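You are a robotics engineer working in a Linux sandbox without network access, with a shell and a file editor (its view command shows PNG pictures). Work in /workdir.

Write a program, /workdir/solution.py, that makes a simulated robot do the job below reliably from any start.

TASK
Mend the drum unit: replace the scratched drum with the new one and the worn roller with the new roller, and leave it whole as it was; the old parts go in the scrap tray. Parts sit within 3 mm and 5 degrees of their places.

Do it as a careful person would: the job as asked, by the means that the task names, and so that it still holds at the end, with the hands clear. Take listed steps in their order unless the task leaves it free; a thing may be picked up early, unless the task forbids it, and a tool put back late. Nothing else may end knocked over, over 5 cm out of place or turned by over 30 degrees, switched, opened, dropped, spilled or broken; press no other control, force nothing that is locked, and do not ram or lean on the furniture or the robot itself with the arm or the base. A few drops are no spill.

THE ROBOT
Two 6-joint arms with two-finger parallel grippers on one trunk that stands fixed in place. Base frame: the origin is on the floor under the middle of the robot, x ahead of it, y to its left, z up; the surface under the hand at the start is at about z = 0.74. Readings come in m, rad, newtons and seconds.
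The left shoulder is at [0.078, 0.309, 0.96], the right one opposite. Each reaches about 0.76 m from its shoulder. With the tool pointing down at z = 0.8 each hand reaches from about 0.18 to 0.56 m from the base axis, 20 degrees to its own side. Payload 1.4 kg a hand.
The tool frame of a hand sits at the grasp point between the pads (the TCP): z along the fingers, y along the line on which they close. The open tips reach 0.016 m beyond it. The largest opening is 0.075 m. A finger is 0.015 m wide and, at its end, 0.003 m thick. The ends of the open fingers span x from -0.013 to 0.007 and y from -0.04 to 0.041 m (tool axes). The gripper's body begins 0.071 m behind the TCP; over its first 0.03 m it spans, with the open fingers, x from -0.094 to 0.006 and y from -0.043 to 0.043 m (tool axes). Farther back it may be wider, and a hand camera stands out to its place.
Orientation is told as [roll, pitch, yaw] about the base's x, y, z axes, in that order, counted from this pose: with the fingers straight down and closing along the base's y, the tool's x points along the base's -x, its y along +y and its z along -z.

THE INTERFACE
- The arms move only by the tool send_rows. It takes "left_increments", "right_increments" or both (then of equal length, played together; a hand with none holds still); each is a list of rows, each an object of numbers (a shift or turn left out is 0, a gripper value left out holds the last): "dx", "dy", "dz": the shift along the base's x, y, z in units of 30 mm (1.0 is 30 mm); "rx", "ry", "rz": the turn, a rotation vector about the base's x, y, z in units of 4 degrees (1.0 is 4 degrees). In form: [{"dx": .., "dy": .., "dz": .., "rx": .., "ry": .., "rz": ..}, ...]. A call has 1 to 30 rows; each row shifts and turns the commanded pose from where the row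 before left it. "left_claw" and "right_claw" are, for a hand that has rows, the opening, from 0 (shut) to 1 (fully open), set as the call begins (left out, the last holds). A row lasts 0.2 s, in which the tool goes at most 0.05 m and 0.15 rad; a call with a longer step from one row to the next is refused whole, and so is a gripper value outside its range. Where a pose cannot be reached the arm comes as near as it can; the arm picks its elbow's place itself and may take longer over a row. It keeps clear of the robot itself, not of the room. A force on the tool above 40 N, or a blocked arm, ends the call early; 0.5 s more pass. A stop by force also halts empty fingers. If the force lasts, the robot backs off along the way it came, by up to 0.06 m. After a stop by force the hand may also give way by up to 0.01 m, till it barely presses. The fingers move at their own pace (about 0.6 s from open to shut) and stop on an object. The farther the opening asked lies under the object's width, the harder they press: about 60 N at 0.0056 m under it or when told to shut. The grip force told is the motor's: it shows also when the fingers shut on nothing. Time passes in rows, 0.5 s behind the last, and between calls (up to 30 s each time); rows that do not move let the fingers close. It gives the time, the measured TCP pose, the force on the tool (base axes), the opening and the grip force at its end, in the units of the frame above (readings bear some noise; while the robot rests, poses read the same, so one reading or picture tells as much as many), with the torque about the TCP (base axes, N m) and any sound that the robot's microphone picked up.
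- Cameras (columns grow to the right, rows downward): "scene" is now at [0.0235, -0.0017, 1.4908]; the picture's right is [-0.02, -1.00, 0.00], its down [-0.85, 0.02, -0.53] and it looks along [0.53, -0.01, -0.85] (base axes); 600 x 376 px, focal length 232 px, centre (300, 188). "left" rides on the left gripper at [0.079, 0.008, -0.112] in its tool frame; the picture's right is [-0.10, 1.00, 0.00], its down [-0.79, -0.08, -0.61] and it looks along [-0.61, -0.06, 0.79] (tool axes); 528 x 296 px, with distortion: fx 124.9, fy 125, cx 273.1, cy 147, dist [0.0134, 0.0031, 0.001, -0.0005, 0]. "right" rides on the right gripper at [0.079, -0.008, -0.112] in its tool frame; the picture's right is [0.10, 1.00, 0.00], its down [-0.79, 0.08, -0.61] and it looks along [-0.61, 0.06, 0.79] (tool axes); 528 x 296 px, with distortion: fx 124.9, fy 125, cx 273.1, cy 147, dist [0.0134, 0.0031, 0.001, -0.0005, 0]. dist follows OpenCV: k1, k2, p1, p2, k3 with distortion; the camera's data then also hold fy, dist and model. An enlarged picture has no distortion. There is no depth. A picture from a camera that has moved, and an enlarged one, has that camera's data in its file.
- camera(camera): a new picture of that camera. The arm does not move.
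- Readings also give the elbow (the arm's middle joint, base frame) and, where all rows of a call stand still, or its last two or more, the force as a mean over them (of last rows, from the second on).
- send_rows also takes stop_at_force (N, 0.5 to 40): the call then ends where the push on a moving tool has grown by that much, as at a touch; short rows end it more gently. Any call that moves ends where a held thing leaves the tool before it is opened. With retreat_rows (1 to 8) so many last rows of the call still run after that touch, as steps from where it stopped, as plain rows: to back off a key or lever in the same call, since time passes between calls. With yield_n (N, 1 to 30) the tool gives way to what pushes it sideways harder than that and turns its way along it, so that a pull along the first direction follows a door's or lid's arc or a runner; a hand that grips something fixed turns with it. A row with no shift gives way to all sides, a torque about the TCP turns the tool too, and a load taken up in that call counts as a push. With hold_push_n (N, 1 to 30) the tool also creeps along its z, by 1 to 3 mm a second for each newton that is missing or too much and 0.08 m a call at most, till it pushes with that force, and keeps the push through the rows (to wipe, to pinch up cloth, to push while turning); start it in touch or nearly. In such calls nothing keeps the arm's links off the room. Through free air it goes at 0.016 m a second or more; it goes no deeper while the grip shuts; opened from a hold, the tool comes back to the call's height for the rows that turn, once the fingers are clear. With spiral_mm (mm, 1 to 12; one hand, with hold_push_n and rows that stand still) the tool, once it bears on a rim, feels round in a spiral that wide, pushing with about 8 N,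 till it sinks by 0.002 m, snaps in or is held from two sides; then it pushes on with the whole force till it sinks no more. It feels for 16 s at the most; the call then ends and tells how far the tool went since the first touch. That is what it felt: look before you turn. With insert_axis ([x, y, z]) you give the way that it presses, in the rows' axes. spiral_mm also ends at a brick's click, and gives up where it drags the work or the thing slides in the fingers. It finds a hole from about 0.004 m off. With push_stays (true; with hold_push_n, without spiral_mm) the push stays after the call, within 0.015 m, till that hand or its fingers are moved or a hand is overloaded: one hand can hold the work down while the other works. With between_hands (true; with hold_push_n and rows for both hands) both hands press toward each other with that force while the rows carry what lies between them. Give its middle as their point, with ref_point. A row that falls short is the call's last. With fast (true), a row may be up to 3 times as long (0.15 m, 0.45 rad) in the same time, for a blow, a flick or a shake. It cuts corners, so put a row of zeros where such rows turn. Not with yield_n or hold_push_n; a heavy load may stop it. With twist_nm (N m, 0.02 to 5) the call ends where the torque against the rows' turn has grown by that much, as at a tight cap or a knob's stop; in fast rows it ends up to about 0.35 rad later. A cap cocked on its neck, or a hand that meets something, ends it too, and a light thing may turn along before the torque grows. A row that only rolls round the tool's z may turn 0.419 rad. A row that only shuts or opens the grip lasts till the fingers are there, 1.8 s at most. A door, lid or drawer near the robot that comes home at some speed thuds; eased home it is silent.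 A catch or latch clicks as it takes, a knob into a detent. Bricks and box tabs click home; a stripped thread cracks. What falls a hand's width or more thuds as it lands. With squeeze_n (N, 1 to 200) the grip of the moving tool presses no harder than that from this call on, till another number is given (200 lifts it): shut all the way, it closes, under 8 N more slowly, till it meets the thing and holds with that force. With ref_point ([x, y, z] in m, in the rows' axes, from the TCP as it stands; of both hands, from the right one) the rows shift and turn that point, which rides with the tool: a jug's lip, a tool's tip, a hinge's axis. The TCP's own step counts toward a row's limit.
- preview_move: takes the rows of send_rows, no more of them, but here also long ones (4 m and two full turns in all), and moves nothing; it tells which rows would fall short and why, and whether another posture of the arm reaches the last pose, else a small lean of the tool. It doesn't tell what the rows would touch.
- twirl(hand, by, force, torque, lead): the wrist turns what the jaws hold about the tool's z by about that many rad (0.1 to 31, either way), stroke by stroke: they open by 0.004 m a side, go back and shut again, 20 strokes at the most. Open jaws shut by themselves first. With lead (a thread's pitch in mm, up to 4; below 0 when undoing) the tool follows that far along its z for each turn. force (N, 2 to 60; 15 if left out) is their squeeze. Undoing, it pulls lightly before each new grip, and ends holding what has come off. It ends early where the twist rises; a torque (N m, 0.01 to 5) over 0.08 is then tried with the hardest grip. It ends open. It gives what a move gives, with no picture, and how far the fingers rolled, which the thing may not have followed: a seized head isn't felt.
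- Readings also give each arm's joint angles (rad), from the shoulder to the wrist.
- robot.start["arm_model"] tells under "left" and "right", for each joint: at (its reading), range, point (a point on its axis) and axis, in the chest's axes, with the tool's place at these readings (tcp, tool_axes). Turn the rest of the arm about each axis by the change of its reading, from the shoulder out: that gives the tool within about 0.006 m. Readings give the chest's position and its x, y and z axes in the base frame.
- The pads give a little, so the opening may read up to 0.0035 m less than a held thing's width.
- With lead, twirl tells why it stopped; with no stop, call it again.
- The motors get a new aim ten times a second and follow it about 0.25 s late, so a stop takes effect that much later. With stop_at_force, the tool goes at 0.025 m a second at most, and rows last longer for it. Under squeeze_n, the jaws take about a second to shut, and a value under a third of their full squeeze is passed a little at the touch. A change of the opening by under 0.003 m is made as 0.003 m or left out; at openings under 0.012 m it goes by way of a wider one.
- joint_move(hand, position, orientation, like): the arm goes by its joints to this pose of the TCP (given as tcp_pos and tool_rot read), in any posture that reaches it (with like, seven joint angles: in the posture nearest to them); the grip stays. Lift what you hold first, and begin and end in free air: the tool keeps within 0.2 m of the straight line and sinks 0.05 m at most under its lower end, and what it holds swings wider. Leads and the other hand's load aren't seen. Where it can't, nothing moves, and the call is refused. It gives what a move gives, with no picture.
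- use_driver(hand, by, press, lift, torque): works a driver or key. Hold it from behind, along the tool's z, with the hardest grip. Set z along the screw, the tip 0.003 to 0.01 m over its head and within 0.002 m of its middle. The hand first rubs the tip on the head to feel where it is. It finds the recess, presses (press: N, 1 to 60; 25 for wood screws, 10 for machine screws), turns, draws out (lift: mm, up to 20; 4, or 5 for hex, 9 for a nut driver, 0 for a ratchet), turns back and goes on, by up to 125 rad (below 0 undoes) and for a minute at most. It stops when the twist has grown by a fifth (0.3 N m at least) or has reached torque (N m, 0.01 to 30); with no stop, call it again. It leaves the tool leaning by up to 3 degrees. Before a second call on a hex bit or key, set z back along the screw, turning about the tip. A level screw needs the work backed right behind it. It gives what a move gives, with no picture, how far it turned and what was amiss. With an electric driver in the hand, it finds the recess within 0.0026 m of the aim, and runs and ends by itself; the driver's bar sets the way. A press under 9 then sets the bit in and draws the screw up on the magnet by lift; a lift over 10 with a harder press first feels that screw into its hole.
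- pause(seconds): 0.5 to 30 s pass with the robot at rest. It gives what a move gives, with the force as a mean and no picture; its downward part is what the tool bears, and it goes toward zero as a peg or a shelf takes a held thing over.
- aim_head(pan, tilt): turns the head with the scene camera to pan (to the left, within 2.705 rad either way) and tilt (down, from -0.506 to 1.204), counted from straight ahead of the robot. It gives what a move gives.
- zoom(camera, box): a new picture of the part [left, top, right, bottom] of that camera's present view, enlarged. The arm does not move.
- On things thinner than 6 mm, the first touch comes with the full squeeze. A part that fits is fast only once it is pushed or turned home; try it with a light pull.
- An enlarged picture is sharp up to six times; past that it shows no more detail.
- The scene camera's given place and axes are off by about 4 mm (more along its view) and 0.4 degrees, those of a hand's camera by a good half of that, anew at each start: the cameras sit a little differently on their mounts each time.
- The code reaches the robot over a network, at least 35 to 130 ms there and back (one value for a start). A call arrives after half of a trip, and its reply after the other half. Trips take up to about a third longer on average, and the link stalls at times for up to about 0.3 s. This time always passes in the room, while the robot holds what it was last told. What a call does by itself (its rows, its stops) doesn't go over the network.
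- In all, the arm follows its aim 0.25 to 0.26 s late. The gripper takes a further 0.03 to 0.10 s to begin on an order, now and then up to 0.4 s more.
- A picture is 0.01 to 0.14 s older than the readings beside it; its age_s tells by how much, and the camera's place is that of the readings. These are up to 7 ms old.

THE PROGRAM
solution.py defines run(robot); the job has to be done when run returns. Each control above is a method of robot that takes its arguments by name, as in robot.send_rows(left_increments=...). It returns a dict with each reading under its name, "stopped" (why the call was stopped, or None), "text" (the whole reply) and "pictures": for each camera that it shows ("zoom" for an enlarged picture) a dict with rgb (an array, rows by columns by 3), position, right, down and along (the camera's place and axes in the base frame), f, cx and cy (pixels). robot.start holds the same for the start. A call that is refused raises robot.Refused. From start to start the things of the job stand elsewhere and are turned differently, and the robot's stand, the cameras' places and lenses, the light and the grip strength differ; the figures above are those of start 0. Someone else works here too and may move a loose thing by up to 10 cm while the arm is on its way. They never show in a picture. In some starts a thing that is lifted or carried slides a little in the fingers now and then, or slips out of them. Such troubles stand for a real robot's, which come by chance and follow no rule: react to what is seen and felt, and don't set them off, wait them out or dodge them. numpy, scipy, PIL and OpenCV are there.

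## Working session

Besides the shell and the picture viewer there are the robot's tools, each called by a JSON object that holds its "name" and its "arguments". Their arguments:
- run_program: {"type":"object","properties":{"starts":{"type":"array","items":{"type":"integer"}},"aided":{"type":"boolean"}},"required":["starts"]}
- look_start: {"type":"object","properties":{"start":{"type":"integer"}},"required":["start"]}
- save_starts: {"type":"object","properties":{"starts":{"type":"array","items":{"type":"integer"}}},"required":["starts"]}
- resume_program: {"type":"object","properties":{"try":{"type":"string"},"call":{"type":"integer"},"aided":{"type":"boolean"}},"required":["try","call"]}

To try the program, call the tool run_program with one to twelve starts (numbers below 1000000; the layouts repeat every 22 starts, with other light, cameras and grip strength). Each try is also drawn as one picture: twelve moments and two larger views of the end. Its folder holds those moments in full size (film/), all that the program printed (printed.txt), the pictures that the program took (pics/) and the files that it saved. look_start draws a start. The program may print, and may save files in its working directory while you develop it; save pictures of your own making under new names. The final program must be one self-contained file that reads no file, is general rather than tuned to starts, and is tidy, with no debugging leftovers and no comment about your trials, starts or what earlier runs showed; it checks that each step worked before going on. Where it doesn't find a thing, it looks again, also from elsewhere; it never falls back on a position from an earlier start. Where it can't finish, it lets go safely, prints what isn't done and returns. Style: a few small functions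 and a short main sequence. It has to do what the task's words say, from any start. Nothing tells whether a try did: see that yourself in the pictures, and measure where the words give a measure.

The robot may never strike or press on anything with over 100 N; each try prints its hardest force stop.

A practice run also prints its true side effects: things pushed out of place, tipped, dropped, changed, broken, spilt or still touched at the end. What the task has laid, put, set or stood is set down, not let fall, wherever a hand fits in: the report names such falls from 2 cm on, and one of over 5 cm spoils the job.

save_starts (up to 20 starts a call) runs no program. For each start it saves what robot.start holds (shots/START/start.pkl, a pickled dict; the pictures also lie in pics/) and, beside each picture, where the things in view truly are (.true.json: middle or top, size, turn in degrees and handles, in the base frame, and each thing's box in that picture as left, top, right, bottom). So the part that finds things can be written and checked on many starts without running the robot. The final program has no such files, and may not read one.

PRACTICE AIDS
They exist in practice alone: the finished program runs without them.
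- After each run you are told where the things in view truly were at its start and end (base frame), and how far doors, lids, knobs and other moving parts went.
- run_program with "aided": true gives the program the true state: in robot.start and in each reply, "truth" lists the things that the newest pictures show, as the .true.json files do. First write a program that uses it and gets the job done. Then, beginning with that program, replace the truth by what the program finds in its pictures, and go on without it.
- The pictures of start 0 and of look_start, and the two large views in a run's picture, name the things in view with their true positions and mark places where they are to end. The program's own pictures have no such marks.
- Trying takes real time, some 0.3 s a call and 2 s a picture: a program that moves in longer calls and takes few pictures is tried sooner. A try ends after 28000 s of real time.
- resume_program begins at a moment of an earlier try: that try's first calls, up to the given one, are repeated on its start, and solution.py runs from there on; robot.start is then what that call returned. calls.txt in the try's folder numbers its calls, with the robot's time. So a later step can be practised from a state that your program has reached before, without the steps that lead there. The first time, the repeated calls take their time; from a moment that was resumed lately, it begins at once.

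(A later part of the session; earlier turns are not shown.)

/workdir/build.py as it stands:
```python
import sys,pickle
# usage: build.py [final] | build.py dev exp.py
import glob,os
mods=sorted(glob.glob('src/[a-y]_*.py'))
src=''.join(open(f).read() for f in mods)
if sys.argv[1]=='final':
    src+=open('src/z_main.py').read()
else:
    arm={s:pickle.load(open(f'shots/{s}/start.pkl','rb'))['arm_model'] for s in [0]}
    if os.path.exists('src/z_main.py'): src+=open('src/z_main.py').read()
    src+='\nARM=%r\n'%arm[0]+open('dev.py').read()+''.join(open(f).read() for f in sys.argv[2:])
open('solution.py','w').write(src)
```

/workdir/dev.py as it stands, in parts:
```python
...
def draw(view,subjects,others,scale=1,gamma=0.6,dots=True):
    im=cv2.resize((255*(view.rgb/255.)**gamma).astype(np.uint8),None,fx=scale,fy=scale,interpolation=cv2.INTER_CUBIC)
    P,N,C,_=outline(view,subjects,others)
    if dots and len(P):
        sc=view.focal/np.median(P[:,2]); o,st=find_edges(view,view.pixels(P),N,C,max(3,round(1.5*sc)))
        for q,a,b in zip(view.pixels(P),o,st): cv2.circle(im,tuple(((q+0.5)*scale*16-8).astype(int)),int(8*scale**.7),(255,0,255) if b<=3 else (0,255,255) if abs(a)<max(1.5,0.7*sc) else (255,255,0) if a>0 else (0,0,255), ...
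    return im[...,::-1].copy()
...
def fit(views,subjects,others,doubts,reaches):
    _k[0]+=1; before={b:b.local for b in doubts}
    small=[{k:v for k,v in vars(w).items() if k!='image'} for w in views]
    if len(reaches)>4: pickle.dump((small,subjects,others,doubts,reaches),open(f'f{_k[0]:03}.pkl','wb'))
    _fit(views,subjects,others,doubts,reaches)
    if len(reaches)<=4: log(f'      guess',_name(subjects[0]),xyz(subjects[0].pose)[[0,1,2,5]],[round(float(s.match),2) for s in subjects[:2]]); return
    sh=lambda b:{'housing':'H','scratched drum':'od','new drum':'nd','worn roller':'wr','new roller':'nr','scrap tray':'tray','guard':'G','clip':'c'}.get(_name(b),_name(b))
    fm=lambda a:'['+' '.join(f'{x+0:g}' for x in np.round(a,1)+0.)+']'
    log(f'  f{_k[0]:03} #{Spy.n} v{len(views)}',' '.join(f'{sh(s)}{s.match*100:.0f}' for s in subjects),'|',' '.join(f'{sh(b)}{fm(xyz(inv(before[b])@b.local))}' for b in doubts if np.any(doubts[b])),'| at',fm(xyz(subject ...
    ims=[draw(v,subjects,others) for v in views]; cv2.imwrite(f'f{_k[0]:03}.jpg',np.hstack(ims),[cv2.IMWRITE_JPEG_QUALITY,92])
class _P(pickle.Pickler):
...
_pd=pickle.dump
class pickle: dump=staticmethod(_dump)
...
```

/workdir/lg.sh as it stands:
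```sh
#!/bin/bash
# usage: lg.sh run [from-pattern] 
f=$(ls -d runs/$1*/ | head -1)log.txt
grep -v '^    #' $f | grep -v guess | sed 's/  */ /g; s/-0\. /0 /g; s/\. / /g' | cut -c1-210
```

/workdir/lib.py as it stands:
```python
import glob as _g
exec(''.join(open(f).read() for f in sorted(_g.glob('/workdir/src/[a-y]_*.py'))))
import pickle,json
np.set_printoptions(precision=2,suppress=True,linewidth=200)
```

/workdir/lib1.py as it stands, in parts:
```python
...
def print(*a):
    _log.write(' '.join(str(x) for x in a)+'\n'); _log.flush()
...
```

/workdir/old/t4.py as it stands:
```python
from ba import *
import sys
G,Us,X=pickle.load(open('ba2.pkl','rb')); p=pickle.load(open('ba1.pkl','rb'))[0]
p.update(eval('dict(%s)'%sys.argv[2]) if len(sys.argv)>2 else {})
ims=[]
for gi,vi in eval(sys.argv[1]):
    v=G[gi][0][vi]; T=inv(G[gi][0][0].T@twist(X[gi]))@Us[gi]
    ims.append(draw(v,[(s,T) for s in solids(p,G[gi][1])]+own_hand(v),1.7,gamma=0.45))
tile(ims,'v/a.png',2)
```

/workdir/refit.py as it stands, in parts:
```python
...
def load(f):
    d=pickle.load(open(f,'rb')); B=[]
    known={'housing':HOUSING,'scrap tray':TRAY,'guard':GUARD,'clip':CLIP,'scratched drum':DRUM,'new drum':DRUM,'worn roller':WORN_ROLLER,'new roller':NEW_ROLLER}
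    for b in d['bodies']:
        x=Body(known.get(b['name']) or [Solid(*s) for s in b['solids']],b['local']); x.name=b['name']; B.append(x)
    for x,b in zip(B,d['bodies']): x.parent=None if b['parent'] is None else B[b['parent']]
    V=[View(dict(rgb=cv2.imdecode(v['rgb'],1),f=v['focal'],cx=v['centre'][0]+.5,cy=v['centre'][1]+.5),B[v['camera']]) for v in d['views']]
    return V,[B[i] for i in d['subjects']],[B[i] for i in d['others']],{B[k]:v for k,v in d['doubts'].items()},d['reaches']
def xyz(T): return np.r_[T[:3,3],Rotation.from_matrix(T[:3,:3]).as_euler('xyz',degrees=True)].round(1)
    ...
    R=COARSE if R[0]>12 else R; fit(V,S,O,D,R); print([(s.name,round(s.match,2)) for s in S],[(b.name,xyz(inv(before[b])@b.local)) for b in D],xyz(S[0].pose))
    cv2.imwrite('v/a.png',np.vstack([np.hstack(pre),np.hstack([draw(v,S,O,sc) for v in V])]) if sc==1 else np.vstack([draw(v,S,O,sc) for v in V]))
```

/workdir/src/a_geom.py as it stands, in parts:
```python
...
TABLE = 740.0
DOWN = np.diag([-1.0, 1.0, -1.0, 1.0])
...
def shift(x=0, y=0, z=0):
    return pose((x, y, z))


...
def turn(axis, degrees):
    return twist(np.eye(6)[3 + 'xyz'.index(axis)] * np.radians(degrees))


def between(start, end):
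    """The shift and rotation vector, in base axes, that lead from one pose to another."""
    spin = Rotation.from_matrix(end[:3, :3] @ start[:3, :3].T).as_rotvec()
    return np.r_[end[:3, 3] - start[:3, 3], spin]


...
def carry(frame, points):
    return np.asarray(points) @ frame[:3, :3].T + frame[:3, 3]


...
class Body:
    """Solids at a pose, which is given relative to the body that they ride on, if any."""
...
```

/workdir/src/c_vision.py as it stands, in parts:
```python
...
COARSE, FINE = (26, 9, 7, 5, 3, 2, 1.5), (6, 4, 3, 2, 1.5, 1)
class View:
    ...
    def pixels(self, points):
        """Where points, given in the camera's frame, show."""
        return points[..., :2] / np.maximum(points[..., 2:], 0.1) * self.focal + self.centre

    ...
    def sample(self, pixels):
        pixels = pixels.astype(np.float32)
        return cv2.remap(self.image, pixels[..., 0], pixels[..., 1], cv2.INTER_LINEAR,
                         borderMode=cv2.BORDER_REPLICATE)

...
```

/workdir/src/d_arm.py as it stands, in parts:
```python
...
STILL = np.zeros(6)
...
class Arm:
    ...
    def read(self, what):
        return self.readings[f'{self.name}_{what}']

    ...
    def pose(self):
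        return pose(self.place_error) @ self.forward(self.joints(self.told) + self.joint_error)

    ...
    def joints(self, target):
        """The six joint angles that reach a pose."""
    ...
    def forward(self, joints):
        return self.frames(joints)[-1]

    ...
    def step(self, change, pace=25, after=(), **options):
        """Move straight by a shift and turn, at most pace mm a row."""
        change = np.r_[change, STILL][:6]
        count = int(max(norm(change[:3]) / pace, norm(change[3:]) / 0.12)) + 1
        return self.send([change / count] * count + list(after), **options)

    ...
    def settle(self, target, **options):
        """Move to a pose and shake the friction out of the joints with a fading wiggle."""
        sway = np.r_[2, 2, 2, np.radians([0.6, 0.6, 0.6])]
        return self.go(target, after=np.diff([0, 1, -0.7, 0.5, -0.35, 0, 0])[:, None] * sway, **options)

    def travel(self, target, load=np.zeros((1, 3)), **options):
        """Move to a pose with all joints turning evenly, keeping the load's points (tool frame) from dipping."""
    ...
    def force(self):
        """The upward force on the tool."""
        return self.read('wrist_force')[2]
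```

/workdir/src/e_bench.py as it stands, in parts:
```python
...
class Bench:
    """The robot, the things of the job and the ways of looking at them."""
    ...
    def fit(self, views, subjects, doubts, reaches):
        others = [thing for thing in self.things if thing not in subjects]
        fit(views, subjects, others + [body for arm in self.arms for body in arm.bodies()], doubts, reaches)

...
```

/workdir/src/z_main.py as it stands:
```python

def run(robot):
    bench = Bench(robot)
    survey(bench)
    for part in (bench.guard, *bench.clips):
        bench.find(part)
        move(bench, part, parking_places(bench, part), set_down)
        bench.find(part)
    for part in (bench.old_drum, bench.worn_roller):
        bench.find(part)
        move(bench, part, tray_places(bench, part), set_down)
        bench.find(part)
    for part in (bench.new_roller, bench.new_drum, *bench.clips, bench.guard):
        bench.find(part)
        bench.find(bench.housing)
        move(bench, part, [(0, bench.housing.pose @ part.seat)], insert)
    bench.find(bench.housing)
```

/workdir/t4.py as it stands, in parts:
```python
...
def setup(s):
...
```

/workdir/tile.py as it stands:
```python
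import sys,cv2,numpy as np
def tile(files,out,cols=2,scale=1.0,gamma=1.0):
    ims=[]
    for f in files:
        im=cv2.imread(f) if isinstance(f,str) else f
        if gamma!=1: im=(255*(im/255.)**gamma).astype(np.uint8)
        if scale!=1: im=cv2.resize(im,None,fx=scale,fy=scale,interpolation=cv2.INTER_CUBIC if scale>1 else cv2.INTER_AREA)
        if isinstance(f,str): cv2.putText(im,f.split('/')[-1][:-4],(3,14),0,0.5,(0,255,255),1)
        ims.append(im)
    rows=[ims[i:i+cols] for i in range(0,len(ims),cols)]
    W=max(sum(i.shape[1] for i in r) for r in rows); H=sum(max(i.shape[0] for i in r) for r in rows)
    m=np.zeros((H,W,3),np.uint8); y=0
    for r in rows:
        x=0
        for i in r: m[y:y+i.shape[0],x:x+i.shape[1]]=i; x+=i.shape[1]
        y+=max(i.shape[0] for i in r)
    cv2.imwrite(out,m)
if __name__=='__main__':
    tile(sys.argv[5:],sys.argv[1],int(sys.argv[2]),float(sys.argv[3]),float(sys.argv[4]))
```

{"name": "run_program", "arguments": {"starts": [0], "aided": true}}

```text
start 0: the program ran to its end; ended at 40 s after 27 calls; force stops 0; side effects: none; picture: runs/016_start0/film.png
truly, at the start (base frame, m): drum housing middle [0.441, -0.073, 0.77], turned -88.0 degrees; new roller middle [0.486, 0.13, 0.758], turned 15.0 degrees; new drum middle [0.474, 0.173, 0.764], turned 15.0 degrees; drum guard middle [0.436, -0.073, 0.796], turned -88.0 degrees; bearing clip middle [0.418, 0.055, 0.802], turned -88.0 degrees; bearing clip middle [0.425, -0.201, 0.802], turned -88.0 degrees; scratched drum middle [0.422, -0.073, 0.784], turned -88.0 degrees; scrap top [0.555, -0.313, 0.744], turned -90.0 degrees; memory card middle [0.435, 0.312, 0.761], turned -90.0 degrees; memory card middle [0.47, 0.312, 0.761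], turned -90.0 degrees; push pin middle [0.512, 0.369, 0.766], turned 90.0 degrees; push pin middle [0.512, 0.331, 0.766], turned 90.0 degrees; push pin middle [0.512, 0.293, 0.766], turned 90.0 degrees; main board middle [0.52, 0.54, 0.759], turned -90.0 degrees; scrap tray middle [0.555, -0.313, 0.756], turned -90.0 degrees; push pin middle [0.512, 0.255, 0.766], turned 90.0 degrees
truly, at the end (base frame, m): drum housing middle [0.441, -0.073, 0.77], turned -88.0 degrees; new roller middle [0.486, 0.13, 0.758], turned 15.0 degrees; new drum middle [0.474, 0.173, 0.764], turned 15.0 degrees; drum guard middle [0.436, -0.073, 0.796], turned -88.0 degrees; bearing clip middle [0.418, 0.055, 0.802], turned -88.0 degrees; bearing clip middle [0.425, -0.201, 0.802], turned -88.0 degrees; scratched drum middle [0.422, -0.073, 0.784], turned -88.0 degrees; worn roller middle [0.422, -0.073, 0.766], turned -88.0 degrees; scrap top [0.555, -0.313, 0.744], turned -90.0 degrees; roller rest middle [0.479, 0.154, 0.752], turned 15.0 degrees; push pin middle [0.512, 0.255, 0.766], turned 90.0 degrees; memory carton middle [0.275, 0.14, 0.748], turned -98.0 degrees; push pin middle [0.512, 0.293, 0.766], turned 90.0 degrees; memory card middle [0.47, 0.312, 0.761], turned -90.0 degrees; memory card middle [0.435, 0.312, 0.761], turned -90.0 degrees; finned cooler middle [0.597, 0.282, 0.762], turned -90.0 degrees
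    return _nx.concatenate(arrs, 1, dtype=dtype, casting=casting)
           ~~~~~~~~~~~~~~~^^^^^^^^^^^^^^^^^^^^^^^^^^^^^^^^^^^^^^^
ValueError: all the input array dimensions except for the concatenation axis must match exactly, but along dimension 0, the array at index 0 has size 296 and the array at index 1 has size 376
```

```bash
cd /workdir && sed -i "s/    ims=\[draw(v,subjects,others) for v in views\]; cv2/    ims=[draw(v,subjects,others) for v in views]; ims=[np.pad(i,((0,max(j.shape[0] for j in ims)-i.shape[0]),(0,0),(0,0))) for i in ims]; cv2/" dev.py && python3 - <<'E'
s=open('/workdir/refit.py').read()
a=s.index("    cv2.imwrite('v/a.png'")
s=s[:a]+"""    import tile; tile.tile(([*pre] if sc==1 else [])+[draw(v,S,O,sc) for v in V],'v/a.png',len(V) if sc==1 else 1)
"""
open('/workdir/refit.py','w').write(s)
E
python3 build.py dev
```

```text
(no output)
```

{"name": "run_program", "arguments": {"starts": [0], "aided": true}}

```text
start 0: the program ran to its end; ended at 344 s after 236 calls; force stops 0; side effects: wj roller is still touched; picture: runs/017_start0/film.png
truly, at the start (base frame, m): drum housing middle [0.441, -0.073, 0.77], turned -88.0 degrees; new roller middle [0.486, 0.13, 0.758], turned 15.0 degrees; new drum middle [0.474, 0.173, 0.764], turned 15.0 degrees; drum guard middle [0.436, -0.073, 0.796], turned -88.0 degrees; bearing clip middle [0.418, 0.055, 0.802], turned -88.0 degrees; bearing clip middle [0.425, -0.201, 0.802], turned -88.0 degrees; scratched drum middle [0.422, -0.073, 0.784], turned -88.0 degrees; scrap top [0.555, -0.313, 0.744], turned -90.0 degrees; memory card middle [0.435, 0.312, 0.761], turned -90.0 degrees; memory card middle [0.47, 0.312, 0.761], turned -90.0 degrees; push pin middle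 [0.512, 0.369, 0.766], turned 90.0 degrees; push pin middle [0.512, 0.331, 0.766], turned 90.0 degrees; push pin middle [0.512, 0.293, 0.766], turned 90.0 degrees; main board middle [0.52, 0.54, 0.759], turned -90.0 degrees; scrap tray middle [0.555, -0.313, 0.756], turned -90.0 degrees; push pin middle [0.512, 0.255, 0.766], turned 90.0 degrees
truly, at the end (base frame, m): drum housing middle [0.451, -0.101, 0.77], turned -89.0 degrees; new roller middle [0.427, -0.101, 0.834], turned -89.0 degrees; new drum middle [0.473, 0.172, 0.764], turned 16.0 degrees; drum guard middle [0.322, -0.132, 0.761], turned -88.0 degrees; bearing clip middle [0.323, 0.266, 0.752], turned -88.0 degrees; bearing clip middle [0.3, -0.313, 0.752], turned -89.0 degrees; scratched drum middle [0.557, -0.33, 0.756], turned -180.0 degrees; worn roller middle [0.556, -0.281, 0.75], turned 180.0 degrees; scrap top [0.555, -0.313, 0.744], turned -90.0 degrees; roller rest middle [0.479, 0.153, 0.752], turned 16.0 degrees; memory carton middle [0.275, 0.14, 0.748], turned -98.0 degrees; scrap tray middle [0.555, -0.313, 0.756], turned -90.0 degrees; push pin middle [0.512, 0.255, 0.766], turned 90.0 degrees; push pin middle [0.512, 0.293, 0.766], turned 90.0 degrees; memory card middle [0.435, 0.312, 0.761], turned -90.0 degrees; memory card middle [0.47, 0.312, 0.761], turned -90.0 degrees
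^^^^^^^^^^^^^^^^^^^^^^^^^^^^^^^
  File "solution.py", line 1119, in g
    r=f(*a,**k)
  File "solution.py", line 1009, in move
    leave(bench, arm, part, target)
    ~~~~~^^^^^^^^^^^^^^^^^^^^^^^^^^
  File "solution.py", line 1119, in g
    r=f(*a,**k)
  File "solution.py", line 984, in insert
    raise Trouble('the housing is not where it was')
<run_path>.Trouble: the housing is not where it was
```

```bash
cd /workdir && ./lg.sh 017 | head -110
```

```text
 f009 #6 v1 H86 G97 c84 c85 od51 wr0 | H[-0.6 3.6 0 0 0 0.1] cam[0 0 8.8 0.2 0.1 0] | at [441.6 -71 740 -88.3] H-true[0.8 2 0 -0.3]
 f014 #8 v1 tray81 | tray[-0.3 0.1 0 0 0 -0.1] | at [556.1 -311.2 740 0]
 f019 #10 v1 nd77 | nd[-0.5 -0.1 0 0 0 0.2] | at [477.5 175.9 758 15.4] nd-true[3.5 2.9 -6 0.4]
 f024 #12 v1 nr76 | nr[0.4 -0.3 0 0 0 0] | at [490.2 132.2 752 15.5] nr-true[4.2 2.2 -6 0.5]
 f025 #14 v1 tip83 tip80 | cam[-2 -3.4 3.3 0 0 0] | at [270.2 -49.2 863.5 179.8]
 f026 #18 v1 tip79 tip83 | cam[-1.5 -0.2 -0.6 0 0 0] | at [272.1 -167.3 858.6 -179.8]
 f027 #21 v1 H85 G97 c84 c85 od58 wr0 | H[0 0 0 0 0 0] | at [441.6 -71 740 -88.3] H-true[0.8 2 0 -0.3]
move guard #22
hold_down left #22
 f028 #25 v1 H69 G96 c79 c80 od56 wr0 | H[0.3 -5.3 0 0 0 -2.9] hand[-2.9 -1.2 -1.6 -0.1 0 -2.5] | at [436.3 -71.5 740 -91.2] H-true[-4.4 1.5 0 -3.2]
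 f029 #26 v1 H88 G97 c84 c85 od48 wr38 | H[-0.6 5.3 0 0 0 2.9] | at [441.6 -71 740 -88.3] H-true[0.9 2 0 -0.3]
 f030 #27 v2 H80 G95 c92 c89 od55 wr12 | H[0 0 0 0 0 0] hand[0 -0.1 0 0 0 0] | at [441.6 -71 740 -88.3] H-true[0.8 2 0 -0.3]
 f031 #31 v3 H85 G88 c94 c90 od61 wr17 | H[0 0 0 0 0 0] hand[-0.4 0.6 -0.6 -0.1 -0.2 -0.1] | at [441.6 -71 740 -88.3] H-true[0.8 2 0 -0.3]
take right guard #42
 f032 #45 v1 H76 G95 c86 c86 od61 wr0 | H[9.8 -1.5 0 0 0 -3.5] hand[-1.4 5.3 -0.5 0.4 -0.6 -0.7] | at [440.4 -80.8 740 -91.8] H-true[0.6 5.1 0 -3.8]
 f033 #46 v1 H85 G97 c75 c86 od67 wr37 | H[3.6 1.2 0 0 0 3.3] | at [441.5 -84.5 740 -88.5] H-true[1.7 1.5 0 0.5]
 f034 #47 v2 H81 G98 c91 c90 od68 wr25 | H[0.1 0 0 0 0 0] hand[0 0.1 0 0.1 0 0] | at [441.4 -84.6 740 -88.5] H-true[1.7 1.4 0 0.5]
 f035 #51 v3 H83 G96 c92 c92 od69 wr39 | H[0.4 -0.1 0 0 0 0] hand[-0.3 -1.3 -0.4 -0.1 -0.3 0.1] | at [441.4 -85 740 -88.5] H-true[1.6 2.1 0 0.5]
 grip [ 0 -0.6 11.8 0 -10 90 ] 58
set_down right guard #57
release right guard #62
 f036 #67 v1 G97 | G[0.1 0.6 0 0 0 0.2] | at [339.5 -130.2 773.7 -88.4] G-true[1.5 1.3 -0.7 -0.4]
 f037 #68 v1 H77 c84 c86 od94 wr0 | H[-1 0.4 0 0 0 0.3] | at [441.8 -84 740 -88.2] H-true[1 2.1 0 -0.2]
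move clip #69
hold_down right #69
 f038 #72 v1 H80 c80 c87 od91 wr0 | H[0.3 0.1 0 0 0 0] hand[0.1 0.1 0.4 -0.1 0.3 0] | at [441.9 -84.2 740 -88.2] H-true[1.1 1.8 0 -0.2]
 f039 #73 v1 H83 c84 c86 od94 wr18 | H[-0.3 -0.1 0 0 0 0] | at [441.8 -83.9 740 -88.2] H-true[1 2.1 0 -0.2]
 f040 #74 v2 H82 c88 c93 od94 wr26 | H[0 0 0 0 0 0] hand[0 0.1 -0.1 0 0 0] | at [441.8 -83.9 740 -88.2] H-true[1 2.1 0 -0.2]
 f041 #78 v3 H88 c88 c83 od93 wr26 | H[0 0 0 0 0 0] hand[0.3 0.4 -0.7 0 -0.5 -0.1] | at [441.7 -83.9 740 -88.2] H-true[1 2.1 0 -0.2]
take left clip #85
 f042 #88 v1 H90 c88 c0 od1 wr0 | H[-1.9 1.8 0 0 0 -0.4] hand[-0.8 -1 1.9 -0.6 0.6 0.6] | at [443.4 -81.9 740 -88.6] H-true[2.7 4.1 0 -0.6]
 f043 #89 v1 H82 c72 c86 od92 wr17 | H[1.8 -1.3 0 0 0 0.4] | at [442.2 -83.8 740 -88.2] H-true[1.5 2.2 0 -0.2]
 f044 #90 v2 H86 c91 c86 od92 wr9 | H[0 0 0 0 0 0] hand[0 0 0 0 0 0] | at [442.2 -83.8 740 -88.2] H-true[1.5 2.2 0 -0.2]
 f045 #94 v3 H91 c95 c86 od94 wr9 | H[-0.1 0.1 0 0 0 0] hand[1 1 -0.5 -0.1 0.1 -0.1] | at [442.3 -83.7 740 -88.2] H-true[1.5 2.3 0 -0.2]
 grip [ -0.5 0 11.5 0 -10 0 ] 24.2
set_down left clip #100
release left clip #105
 f046 #110 v1 c88 | c[2 4.4 0 0 0 -0.2] | at [324.6 268 757.6 -88.5] c-true[1.6 2 0.5 -0.5]
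 f047 #111 v1 H80 c86 od95 wr18 | H[-0.2 0.5 0 0 0 -0.1] | at [442.8 -83.5 740 -88.3] H-true[1.1 1.5 0 -0.3]
move clip #112
hold_down left #112
 f048 #115 v1 H82 c84 od88 wr0 | H[1.9 -1.1 0 0 0 0.3] hand[-0.6 1.1 0 0.3 0.9 -0.3] | at [441.8 -85.4 740 -88] H-true[0 -0.4 0 0]
 f049 #116 v1 H81 c86 od94 wr18 | H[-1.9 1.1 0 0 0 -0.3] | at [442.8 -83.5 740 -88.3] H-true[1 1.5 0 -0.3]
 f050 #117 v2 H83 c91 od87 wr0 | H[0 -0.1 0 0 0 0] hand[0 0.1 0 0 0.1 0] | at [442.7 -83.5 740 -88.3] H-true[0.9 1.5 0 -0.3]
 f051 #121 v3 H82 c69 od73 wr1 | H[0 0 0 0 0 0] hand[1 0.1 -0.7 0.1 -0.9 0.3] | at [442.7 -83.5 740 -88.3] H-true[0.9 1.5 0 -0.3]
take right clip #132
 f052 #135 v1 H92 c74 od76 wr0 | H[11.7 5.1 0 0 0 1.4] hand[-6.6 2.8 0.4 -0.4 0.1 -1.8] | at [448.1 -95.1 740 -86.9] H-true[-4.6 7 0 2.1]
 f053 #136 v1 H72 c74 od93 wr9 | H[6.1 5.6 0 0 0 -1.9] | at [454.1 -100.8 740 -88.8] H-true[1.4 1.2 0 0.2]
 f054 #137 v2 H81 c81 od93 wr9 | H[0.1 0 0 0 0 0] hand[0 0 0 0 0 0] | at [454.1 -100.9 740 -88.8] H-true[1.4 1.1 0 0.2]
 f055 #141 v3 H82 c95 od94 wr9 | H[0.4 0.3 0 0 0 0] hand[0.6 0.1 0.4 0.3 0.5 0.1] | at [454.4 -101.2 740 -88.8] H-true[1.7 1.8 0 0.2]
 grip [ 0.5 0 11.5 0 -10 180 ] 24.2
set_down right clip #147
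release right clip #152
 f056 #157 v1 c71 | c[1.4 1.8 0 0 0 0.4] | at [301.5 -311.1 757.6 -87.9] c-true[1.5 1.9 0.5 1.1]
 f057 #158 v1 H76 od94 wr28 | H[-1.9 -2.1 0 0 0 0.2] | at [452.2 -99.4 740 -88.6] H-true[1.5 1.6 0 0.4]
move scratched drum #158
take right scratched drum #158
 f058 #161 v1 H59 od66 wr0 | H[-0.3 0.9 0 0 0 0] hand[0.3 0.5 0.5 0.2 -0.2 -0.1] | at [453.1 -99 740 -88.6] H-true[2.3 2 0 0.4]
 f059 #162 v1 H77 od93 wr19 | H[0.4 -0.8 0 0 0 0] | at [452.3 -99.4 740 -88.6] H-true[1.5 1.6 0 0.4]
 f060 #163 v2 H71 od85 wr9 | H[0 0 0 0 0 0] hand[-0.1 0.1 0 0 0 0] | at [452.2 -99.4 740 -88.6] H-true[1.5 1.6 0 0.4]
 f061 #167 v3 H76 od76 wr9 | H[0 0 0 0 0 0] hand[0.2 -0.8 -0.1 0.1 0.2 0.1] | at [452.2 -99.4 740 -88.6] H-true[1.5 1.6 0 0.4]
 f062 #171 v3 H75 od83 wr9 | H[0 0 0 0 0 0] hand[1.5 -1 -0.5 -0.2 -0.2 0.2] | at [452.2 -99.4 740 -88.6] H-true[1.5 1.6 0 0.4]
 grip [-37.9 0 8 0 -10 0 ] 24
set_down right scratched drum #175
release right scratched drum #181
 f063 #186 v1 od78 | od[0.8 3.8 0 0 0 0.1] | at [557.8 -328.5 756 0.2] od-true[0.8 1.5 0 0.2]
 f064 #187 v1 H82 wr23 | H[0 0.1 0 0 0 0] | at [452.3 -99.5 740 -88.6] H-true[1.5 1.5 0 0.4]
move worn roller #187
take right worn roller #187
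 f065 #190 v1 H62 wr60 | H[-0.1 0 0 0 0 0] hand[0 0 -0.2 -0.6 -0.2 0.1] | at [452.3 -99.4 740 -88.6] H-true[1.5 1.6 0 0.4]
 f066 #191 v1 H82 wr28 | H[0.1 0 0 0 0 0.1] | at [452.3 -99.5 740 -88.6] H-true[1.5 1.5 0 0.4]
 f067 #192 v2 H81 wr41 | H[0 0 0 0 0 0] hand[-0.1 0 0 0 0 0] | at [452.3 -99.5 740 -88.6] H-true[1.5 1.5 0 0.4]
 f068 #196 v3 H81 wr21 | H[0 0 0 0 0 0] hand[-0.4 0.3 0.4 0.1 0.7 -0.1] | at [452.3 -99.5 740 -88.6] H-true[1.5 1.5 0 0.4]
 grip [-38.6 0 12 0 -10 0 ] 12
set_down right worn roller #200
release right worn roller #205
 f069 #210 v1 wr41 | wr[1.9 1.9 0 0 0 -0.1] | at [555.6 -279.9 750 -0.3] wr-true[-0.4 1.1 0 -0.3]
 f074 #212 v1 wr45 | wr[9.3 -6.3 0 0 0 -3.7] | at [445.8 495.1 752 88.7]
 f075 #213 v1 wr23 | wr[7.1 11 0 0 0 8.2] | at [660 -393.2 752 179.9] wr-true[104 -112.2 2 -0.1]
 f076 #214 v1 wr50 | wr[0.1 -1.5 0 0 0 1.1] | at [558.6 -376.7 752 -179] wr-true[2.6 -95.7 2 1]
 f077 #215 v1 nr88 | nr[0.1 0 0 0 0 0] | at [490.3 132.3 752 15.5] nr-true[4.3 2.3 -6 0.5]
 f078 #216 v1 H87 | H[-0.2 -0.2 0 0 0 0] | at [452.1 -99.3 740 -88.6] H-true[1.3 1.7 0 0.4]
move new roller #216
take left new roller #216
 f079 #219 v1 nr70 | nr[0.2 3.8 -5.1 0 -0.5 -0.1] hand[-0.3 -0.2 -1.2 0 0.1 0] | at [489.5 136 746.9 15.4] nr-true[3.5 6 -11.1 0.4]
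 f080 #220 v2 nr72 | nr[1.1 -0.7 -0.8 0 -0.4 0] hand[-0.9 -0.6 -0.4 0 0.1 0] | at [490.7 135.7 746.1 15.4] nr-true[4.7 5.7 -11.9 0.4]
 f081 #224 v3 nr63 | nr[-0.7 -1.4 1.4 0 0.8 -0.3] hand[-0.7 1 0.2 0 -0.2 0.1] | at [490.4 134.2 747.5 15.1] nr-true[4.4 4.2 -10.5 0.1]
 f082 #228 v3 nr65 | nr[0 -1.8 0.7 0 0.6 0.3] hand[-0.7 -2 0 0 -0.1 -0.2] | at [490.9 132.4 748.1 15.4] nr-true[4.9 2.4 -9.9 0.4]
 grip [-39.8 0 12.4 0 -15 0 ] 12
insert left new roller #232
 f083 #236 v1 H9 nr69 | H[12.1 2.6 0 0 0 0.2] hand[7.4 -2.1 1.4 0.3 1 -0.2] nr[1.1 -0.4 0.3 0.1 0.2 -0.3] | at [455 -111.3 740 -88.4] H-true[4.2 -10.3 0 0.6] nr-true[3.3 5.5 -9.7 0.1]
Traceback (most recent call last):
 File "solution.py", line 1135, in run
 try: _run(Spy(robot))
 ~~~~^^^^^^^^^^^^
 File "solution.py", line 1045, in run
 move(bench, part, [(0, bench.housing.pose @ part.seat)], insert)
 ~~~~^^^^^^^^^^^^^^^^^^^^^^^^^^^^^^^^^^^^^^^^^^^^^^^^^^^^^^^^^^^^
 File "solution.py", line 1119, in g
 r=f(*a,**k)
 File "solution.py", line 1009, in move
 leave(bench, arm, part, target)
 ~~~~~^^^^^^^^^^^^^^^^^^^^^^^^^^
 File "solution.py", line 1119, in g
 r=f(*a,**k)
 File "solution.py", line 984, in insert
 raise Trouble('the housing is not where it was')
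<run_path>.Trouble: the housing is not where it was
```

```bash
cd /workdir && grep -E '^    #(2[89]|3[0-9]|4[0-2]|11[89]|12[0-9]|13[0-2]|22[89]|23[0-2]) ' runs/017_start0/log.txt | sed 's/  */ /g' | cut -c1-150; cd runs/017_start0; python3 ../../tile.py ../../v/a.png 1 0.85 1 f083.jpg f082.jpg f068.jpg; python3 ../../tile.py ../../v/b.png 2 1 1 f064.jpg f069.jpg
```

```text
 #28 l t 42.9 p [458.8 49.7 824.3] [-24.3 -1.1 -3.6] F [-1.3 2. 0.5] g 0.0 46 
 #32 l t 47.4 p [457.7 48. 790.9] [-24.2 -1. -3.7] F [ 1.4 -1. -0.1] g 0.0 46 
 #33 l t 48.1 p [457.9 48.1 789.7] [-24.2 -1. -3.7] F [-0.8 0.1 1. ] g 0.0 46 
 #34 l t 49.5 p [457. 47.6 787. ] [-24.8 -0.6 -3.7] F [-3.2 2.2 4.4] g 0.0 46 
 #35 l t 50.9 p [456.5 47.1 786.3] [-25.2 -0.5 -3.7] F [ 1. 1.8 10. ] g 0.0 46 
 #36 l t 52.3 p [456. 46.8 785. ] [-25.7 -0.1 -3.6] F [-1.6 6.5 14.8] g 0.0 46 
 #37 l t 53.5 p [456.3 42.4 784. ] [-27.2 0.1 -3.5] F [-0.8 5.7 16.8] g 0.0 46 
 #38 l t 54.6 p [456.1 42.2 783.6] [-27.7 0.5 -3.5] F [-0.9 7.5 21.7] g 0.0 46 
 #39 l t 55.6 p [456. 41.4 783.4] [-28. 0.4 -3.4] F [ 2. 6.1 22.2] g 0.0 46 
 #40 l t 56.6 p [455.8 40.2 782.9] [-28.7 0.3 -3.5] F [-0.1 7.1 22.8] g 0.0 46 
 #41 l t 57.5 p [455.7 40. 782.6] [-28.8 0.4 -3.4] F [ 0.2 7.4 24.6] g 0.0 46 
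 #42 l t 58.5 p [455.9 36.4 782.1] [-30. 0.5 -3.4] F [ 0.7 7.7 25.6] g 0.0 46 
 #118 l t 176.8 p [463.2 -57.6 824.9] [-15.8 -17.1 -1.5] F [ 3.2 -2.1 -0.1] g 0.0 46 
 #122 l t 180.5 p [464.7 -56.9 795.3] [-16.1 -16.4 -1.6] F [-2.2 1.5 0.5] g 0.0 46 
 #123 l t 181.4 p [462.7 -56.9 791.2] [-16. -16.4 -1.7] F [ 2.5 -1.6 0.6] g 0.0 46 
 #124 l t 182.8 p [461.8 -57. 788.8] [-16.1 -16.3 -1.8] F [-4.4 3.4 6.6] g 0.0 46 
 #125 l t 184.2 p [461.9 -57. 788. ] [-16.4 -16.1 -1.7] F [ 2. 1.3 11.8] g 0.0 46 
 #126 l t 185.4 p [465.2 -61.3 787. ] [-17.7 -17. -1.5] F [-0.2 2.5 14.8] g 0.0 46 
 #127 l t 186.5 p [466.4 -63.7 786. ] [-18.2 -17.1 -1.2] F [-3.7 6.2 16.1] g 0.0 46 
 #128 l t 187.7 p [466.3 -63.9 785.5] [-18.1 -16.9 -1.3] F [-4.4 6.4 20.7] g 0.0 46 
 #129 l t 188.7 p [466.3 -64.1 785.1] [-18.1 -16.9 -1.3] F [-5.1 8.2 22.7] g 0.0 46 
 #130 l t 189.7 p [470.9 -70.5 784.6] [-19.8 -17.9 -0.9] F [-4. 6.4 20.9] g 0.0 46 
 #131 l t 190.7 p [470.8 -70.5 784.2] [-19.8 -17.9 -0.9] F [-2.7 5.7 23.7] g 0.0 46 
 #132 l t 191.6 p [471.2 -71.2 783.5] [-20.3 -17.6 -0.9] F [-5.3 6.8 26.1] g 0.0 46 
 #229 l t 331.1 p [448. 118.9 764.2] [ 1.4 -12.1 9.5] F [-2.4 1.2 -0.1] g 24.1 0 
 #230 l t 332.1 p [448.1 120.1 759.8] [ 1.5 -12. 9.6] F [-5.3 2.4 3.5] g 24.1 0 
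 #231 l t 333.0 p [448.5 120.3 760. ] [ 1.3 -12. 9.4] F [ 1.9 -0.9 4.6] g 11.2 60 
 #232 l t 335.0 p [447.9 121.4 777.4] [ 1.5 -11.8 9.4] F [ 0.8 -0.2 -1.8] g 10.9 60 
```

View /workdir/v/a.png

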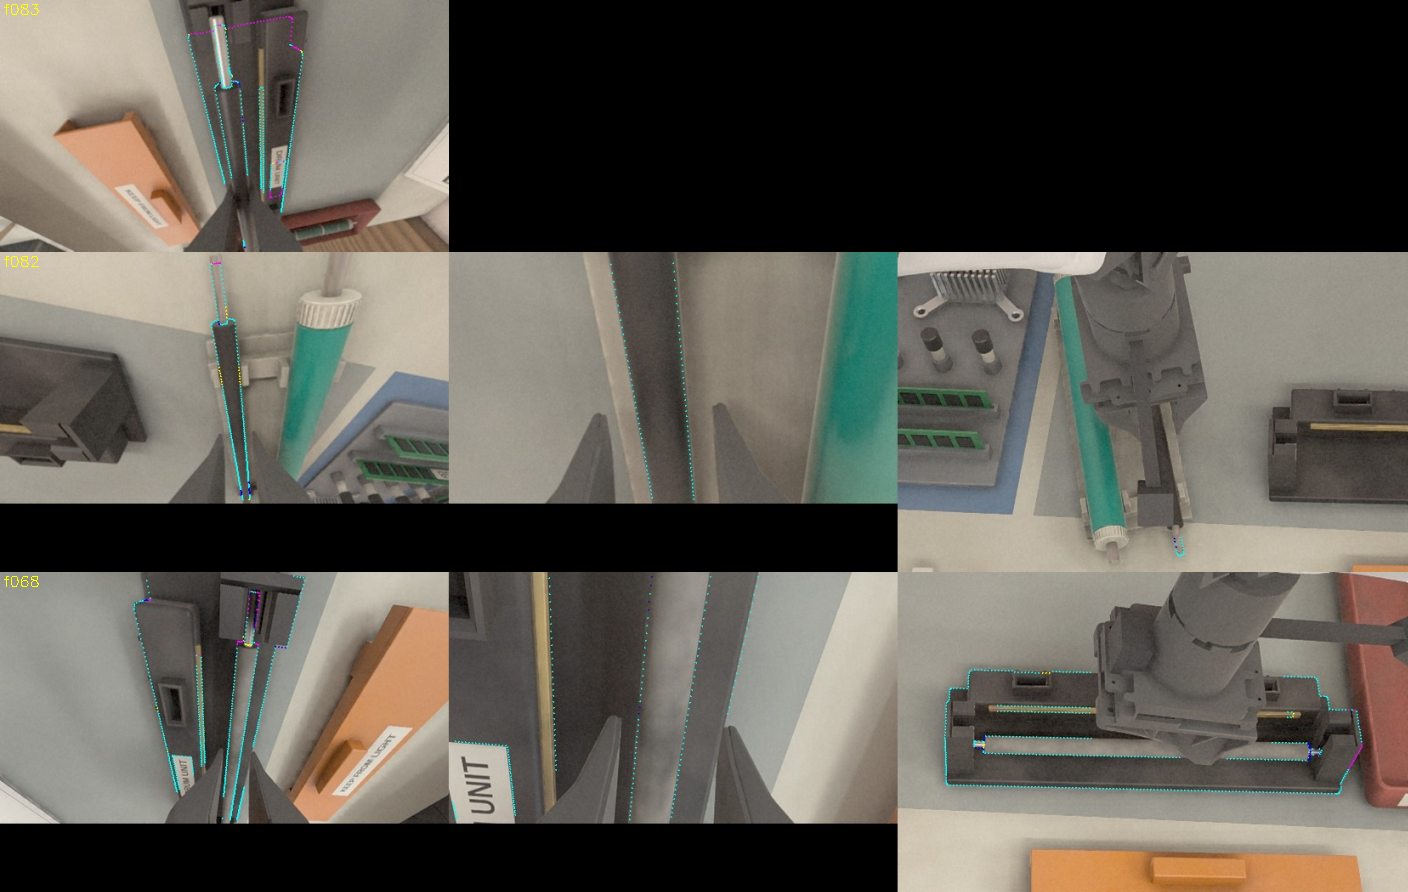

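View /workdir/v/b.png

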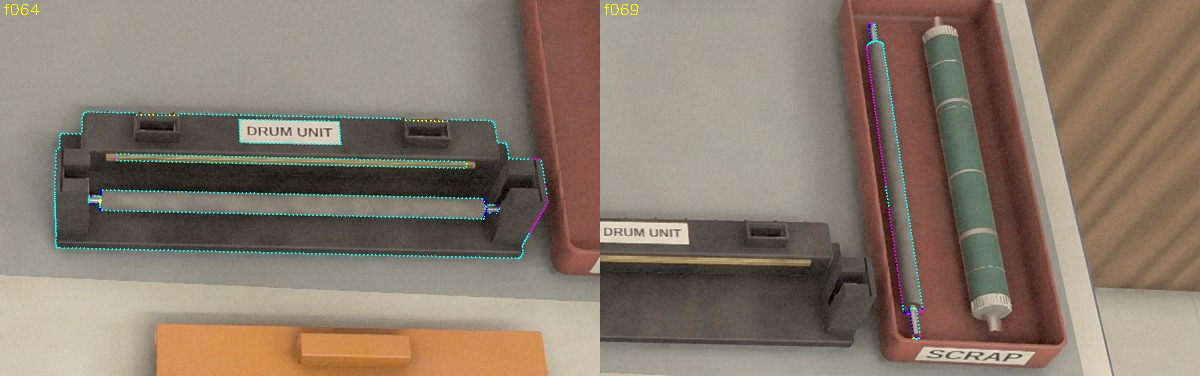

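```bash
cd /workdir && cat > exp_k.py <<'E'

def _run(robot):
    bench=Bench(robot); data=[]
    for arm in bench.arms: arm.travel(arm.home,gap=0)
    for arm,ax in ((bench.arms[1],turn('x',25)),(bench.arms[1],turn('y',-25)),(bench.arms[1],turn('y',20)@turn('x',-15)@turn('z',60))):
        T=shift(330,-200,TABLE+45)@ax@DOWN
        arm.travel(shift(z=50)@T); arm.settle(T); data.append([]); cum=np.zeros(6); aim=arm.told
        for k,dz in enumerate([-12,-10,-4,-4,-4,-4,-4,-4,-4,-4,-4]):
            r=arm.step([0,0,dz],pace=4,after=[STILL]*2); aim=shift(z=dz)@aim
            data[-1].append((aim,arm.told,np.r_[arm.read('wrist_force'),arm.read('torque')],arm.read('joint angles')))
            if r['stopped'] or arm.force()>26: break
        arm.step([0,0,60])
    _pd(data,open('k.pkl','wb'))
E
python3 build.py dev exp_k.py; head -c 600 runs/017_start0/calls.txt
```

```text
1 1.2 s send_rows
2 4.3 s send_rows
3 5.4 s aim_head
4 5.4 s camera
5 5.5 s zoom
6 6.8 s zoom
7 7.4 s zoom
8 8.2 s zoom
9 8.4 s zoom
10 9.0 s zoom
11 9.2 s zoom
12 9.7 s zoom
13 15.0 s send_rows
14 15.1 s zoom
15 15.9 s send_rows
16 21.1 s send_rows
17 25.2 s send_rows
18 25.3 s zoom
19 26.1 s send_rows
20 30.3 s send_rows
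21 30.4 s zoom
22 31.3 s zoom
23 36.2 s send_rows
24 38.2 s send_rows
25 38.2 s zoom
26 38.9 s zoom
27 39.6 s zoom
28 42.9 s send_rows
29 42.9 s zoom
30 43.0 s zoom
31 43.0 s zoom
32 47.4 s send_rows
33 48.1 s send_rows
34 49.5 s send_rows
35 50.9 s send_rows
36 52.3 s send_
```

{"name": "run_program", "arguments": {"starts": [0]}}

```text
start 0: the program ran to its end; ended at 48 s after 27 calls; force stops 0; side effects: none; picture: runs/018_start0/film.png
truly, at the start (base frame, m): drum housing middle [0.441, -0.073, 0.77], turned -88.0 degrees; new roller middle [0.486, 0.13, 0.758], turned 15.0 degrees; new drum middle [0.474, 0.173, 0.764], turned 15.0 degrees; drum guard middle [0.436, -0.073, 0.796], turned -88.0 degrees; bearing clip middle [0.418, 0.055, 0.802], turned -88.0 degrees; bearing clip middle [0.425, -0.201, 0.802], turned -88.0 degrees; scratched drum middle [0.422, -0.073, 0.784], turned -88.0 degrees; scrap top [0.555, -0.313, 0.744], turned -90.0 degrees; memory card middle [0.435, 0.312, 0.761], turned -90.0 degrees; memory card middle [0.47, 0.312, 0.761], turned -90.0 degrees; push pin middle [0.512, 0.369, 0.766], turned 90.0 degrees; push pin middle [0.512, 0.331, 0.766], turned 90.0 degrees; push pin middle [0.512, 0.293, 0.766], turned 90.0 degrees; main board middle [0.52, 0.54, 0.759], turned -90.0 degrees; scrap tray middle [0.555, -0.313, 0.756], turned -90.0 degrees; push pin middle [0.512, 0.255, 0.766], turned 90.0 degrees
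truly, at the end (base frame, m): drum housing middle [0.448, -0.065, 0.77], turned -86.0 degrees; new roller middle [0.486, 0.13, 0.758], turned 15.0 degrees; new drum middle [0.474, 0.173, 0.764], turned 15.0 degrees; drum guard middle [0.444, -0.065, 0.796], turned -86.0 degrees; bearing clip middle [0.421, 0.062, 0.802], turned -86.0 degrees; bearing clip middle [0.438, -0.193, 0.802], turned -86.0 degrees; scratched drum middle [0.429, -0.066, 0.784], turned -86.0 degrees; scrap top [0.555, -0.313, 0.744], turned -90.0 degrees; scrap tray middle [0.555, -0.313, 0.756], turned -90.0 degrees; memory card middle [0.435, 0.312, 0.761], turned -90.0 degrees; memory card middle [0.47, 0.312, 0.761], turned -90.0 degrees; push pin middle [0.512, 0.369, 0.766], turned 90.0 degrees; memory carton middle [0.275, 0.14, 0.748], turned -98.0 degrees; main board middle [0.52, 0.54, 0.759], turned -90.0 degrees; cooler holder middle [0.53, 0.312, 0.749], turned -90.0 degrees; roller rest middle [0.479, 0.154, 0.752], turned 15.0 degrees
```

```bash
cd /workdir && cat > t6.py <<'E'
from t4 import *
b=setup(0); arm=b.arms[1]; data=pickle.load(open('runs/018_start0/k.pkl','rb'))
A=[];B=[]
for seq in data:
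    for aim,told,W,q7 in seq:
        q=arm.joints(told); J=np.array([between(arm.forward(q),arm.forward(q+1e-4*e)) for e in np.eye(6)]).T/1e-4; J[:3]/=1000
        tau=J.T@W; dq=q-arm.joints(aim); A.append(dq); B.append(tau)
        print(np.round(W,2),'dq',np.degrees(dq).round(1),'tau',tau.round(2))
    print()
A=np.array(A);B=np.array(B); g=np.concatenate([[i]*len(s) for i,s in enumerate(data)])
for j in range(6):
    X=np.c_[A[:,j],np.eye(3)[g]]; c=np.linalg.lstsq(X,B[:,j],rcond=None)[0]; print(j,c,(X@c-B[:,j]).std())
E
python3 t6.py
```

```text
[ 1.1   0.2   0.8   0.    0.03 -0.02] dq [-0.1 -0.1 -0.   0.1  0.  -0.1] tau [-0.08 -0.39 -0.54 -0.19  0.07  0.05]
[-1.4   0.4   1.    0.    0.03  0.  ] dq [-0.1  0.  -0.2  0.2  0.  -0.1] tau [0.25 0.04 0.48 0.37 0.16 0.05]
[-4.2  -1.8   7.4  -0.02 -0.66 -0.15] dq [-0.1 -0.1 -0.5  0.7  0.6 -0.3] tau [-0.21 -1.71  0.3   0.58  0.28 -0.08]
[-1.9  -1.6  10.7  -0.06 -0.96 -0.24] dq [-0.1 -0.3 -0.7  0.7  1.5 -0.6] tau [-0.48 -3.34 -1.37 -0.14  0.47 -0.07]
[-4.   -3.   15.8  -0.04 -1.42 -0.3 ] dq [-0.1 -0.3 -1.  -0.4  2.7 -0.9] tau [-0.71 -4.78 -1.55 -0.02  0.72 -0.19]
[-6.   -3.6  19.6  -0.07 -1.8  -0.43] dq [-0.1 -0.7 -0.8 -1.1  3.5 -1. ] tau [-0.79 -5.8  -1.55  0.1   0.94 -0.21]
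[-1.1  -4.7  22.6  -0.16 -1.42 -0.14] dq [-0.2 -1.1 -0.7 -1.6  4.2 -1.4] tau [-1.35 -7.26 -3.6  -0.57  0.94 -0.27]
[-2.6  -5.4  27.7  -0.3  -1.44  0.  ] dq [-0.3 -1.2 -0.6 -1.1  4.5 -1.6] tau [-1.24 -8.28 -3.46 -0.07  1.2  -0.32]

[-0.7   0.    0.7  -0.02  0.04 -0.01] dq [-0.3 -0.2  0.1  0.1  0.  -0.1] tau [ 0.06 -0.02  0.19  0.16  0.03  0.  ]
[ 0.1  -0.7   1.9   0.    0.03  0.03] dq [-0.3 -0.3  0.2  0.   0.  -0.2] tau [-0.17 -0.44 -0.26 -0.04 -0.11 -0.06]
[-1.3  -0.8   0.5   0.02  0.02  0.01] dq [-0.2  0.1  0.1 -0.2  0.  -0.2] tau [-0.07  0.18  0.6   0.34 -0.02 -0.04]
[-0.3   0.4   1.6  -0.03  0.01  0.  ] dq [-0.3 -0.4  0.3 -0.1  0.  -0.2] tau [ 0.14 -0.38 -0.22 -0.04  0.04  0.  ]
[-6.6  -1.9  17.6   0.05 -0.04 -0.01] dq [-0.3 -0.8  0.   0.9  0.1 -0.3] tau [ 0.14 -3.35 -0.16  0.56 -0.07 -0.06]
[-8.2  -1.   30.6   0.02  0.05 -0.06] dq [-0.2 -1.2 -0.1  1.9 -0.2 -0.2] tau [ 0.48 -6.4  -1.77  0.26 -0.02  0.  ]

[-1.4   0.1  19.7   1.65 -1.67  0.  ] dq [-0.  -0.9 -0.9  2.6 -0.   0. ] tau [ 0.17 -7.28 -3.2   0.59  0.08  0.1 ]
[-1.7  -1.6  29.    2.47 -2.54  0.08] dq [-0.1 -1.2 -1.2  4.6 -0.1  0.1] tau [ -0.18 -10.62  -4.44   1.01  -0.19   0.03]

0 [233.08  -0.01   1.19   0.35] 0.28748004396185356
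1 [338.08  -1.18   1.08  -2.67] 0.7746282020758956
2 [147.78   0.    -0.54  -1.13] 0.9479809334768449
3 [11.16  0.07  0.12  0.1 ] 0.22595292038170678
4 [12.64  0.13 -0.03 -0.04] 0.07097097461761535
5 [14.18  0.06  0.03  0.05] 0.02845613647150879
```

```bash
cd /workdir && cat > t7.py <<'E'
from refit import *
def prof(v,body,xs,y=0,z=0):
    P=carry(inv(v.camera.pose)@body.pose,np.c_[xs,np.full(len(xs),y),np.full(len(xs),z)]); return v.sample(v.pixels(P)[None])[0]
def flat(v,body,x0,x1,y0,y1,cell=0.125):
    g=np.stack(np.meshgrid(np.arange(x0,x1,cell),np.arange(y0,y1,cell),[0]),-1)[:,:,0]
    im=(255*(v.sample(v.pixels(carry(inv(v.camera.pose)@body.pose,g)))/255)**.6).astype(np.uint8)[...,::-1].copy()
    for x in range(int(np.ceil(x0/5))*5,int(x1),5): cv2.line(im,(int((x-x0)/cell),0),(int((x-x0)/cell),14),(0,255,255)); cv2.putText(im,str(abs(x)),(int((x-x0)/cell)-12,26),0,.35,(0,255,255))
    for y in (-12,-6,0,6,12): cv2.line(im,(0,int((y-y0)/cell)),(12,int((y-y0)/cell)),(0,255,255))
    return im
import tile
ims=[]
for f,k,z in (('017_start0/f066',1,None),('017_start0/f057',1,None),('017_start0/f077',0,758),('017_start0/f019',0,764)):
    V,S,O,D,R=load(f'runs/{f}.pkl')
    if z: S[0].local[2,3]=z
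    fit(V,S,O,D,COARSE); print(f,[(s.name,round(s.match,2)) for s in S],xyz(S[0].pose))
    b=S[k]; c=inv(b.pose)@V[0].camera.pose; b2=Body([],b.pose@turn('x',np.degrees(np.arctan2(-c[1,3],c[2,3]))))
    ims+=[flat(V[0],b2,-145,-95,-14,14),flat(V[0],b2,95,145,-14,14)]
tile.tile(ims,'v/a.png',2)
E
python3 t7.py
```

```text
017_start0/f066 [('housing', np.float64(0.82)), ('worn roller', np.float64(0.28))] [452.3 -99.5 740.   -0.    0.  -88.6]
017_start0/f057 [('housing', np.float64(0.76)), ('scratched drum', np.float64(0.94)), ('worn roller', np.float64(0.28))] [452.2 -99.4 740.   -0.    0.  -88.6]
017_start0/f077 [('new roller', np.float64(0.57))] [487.  131.5 758.    0.    0.   15.5]
017_start0/f019 [('new drum', np.float64(0.92))] [474.5 174.7 764.   -0.    0.   15.5]
```

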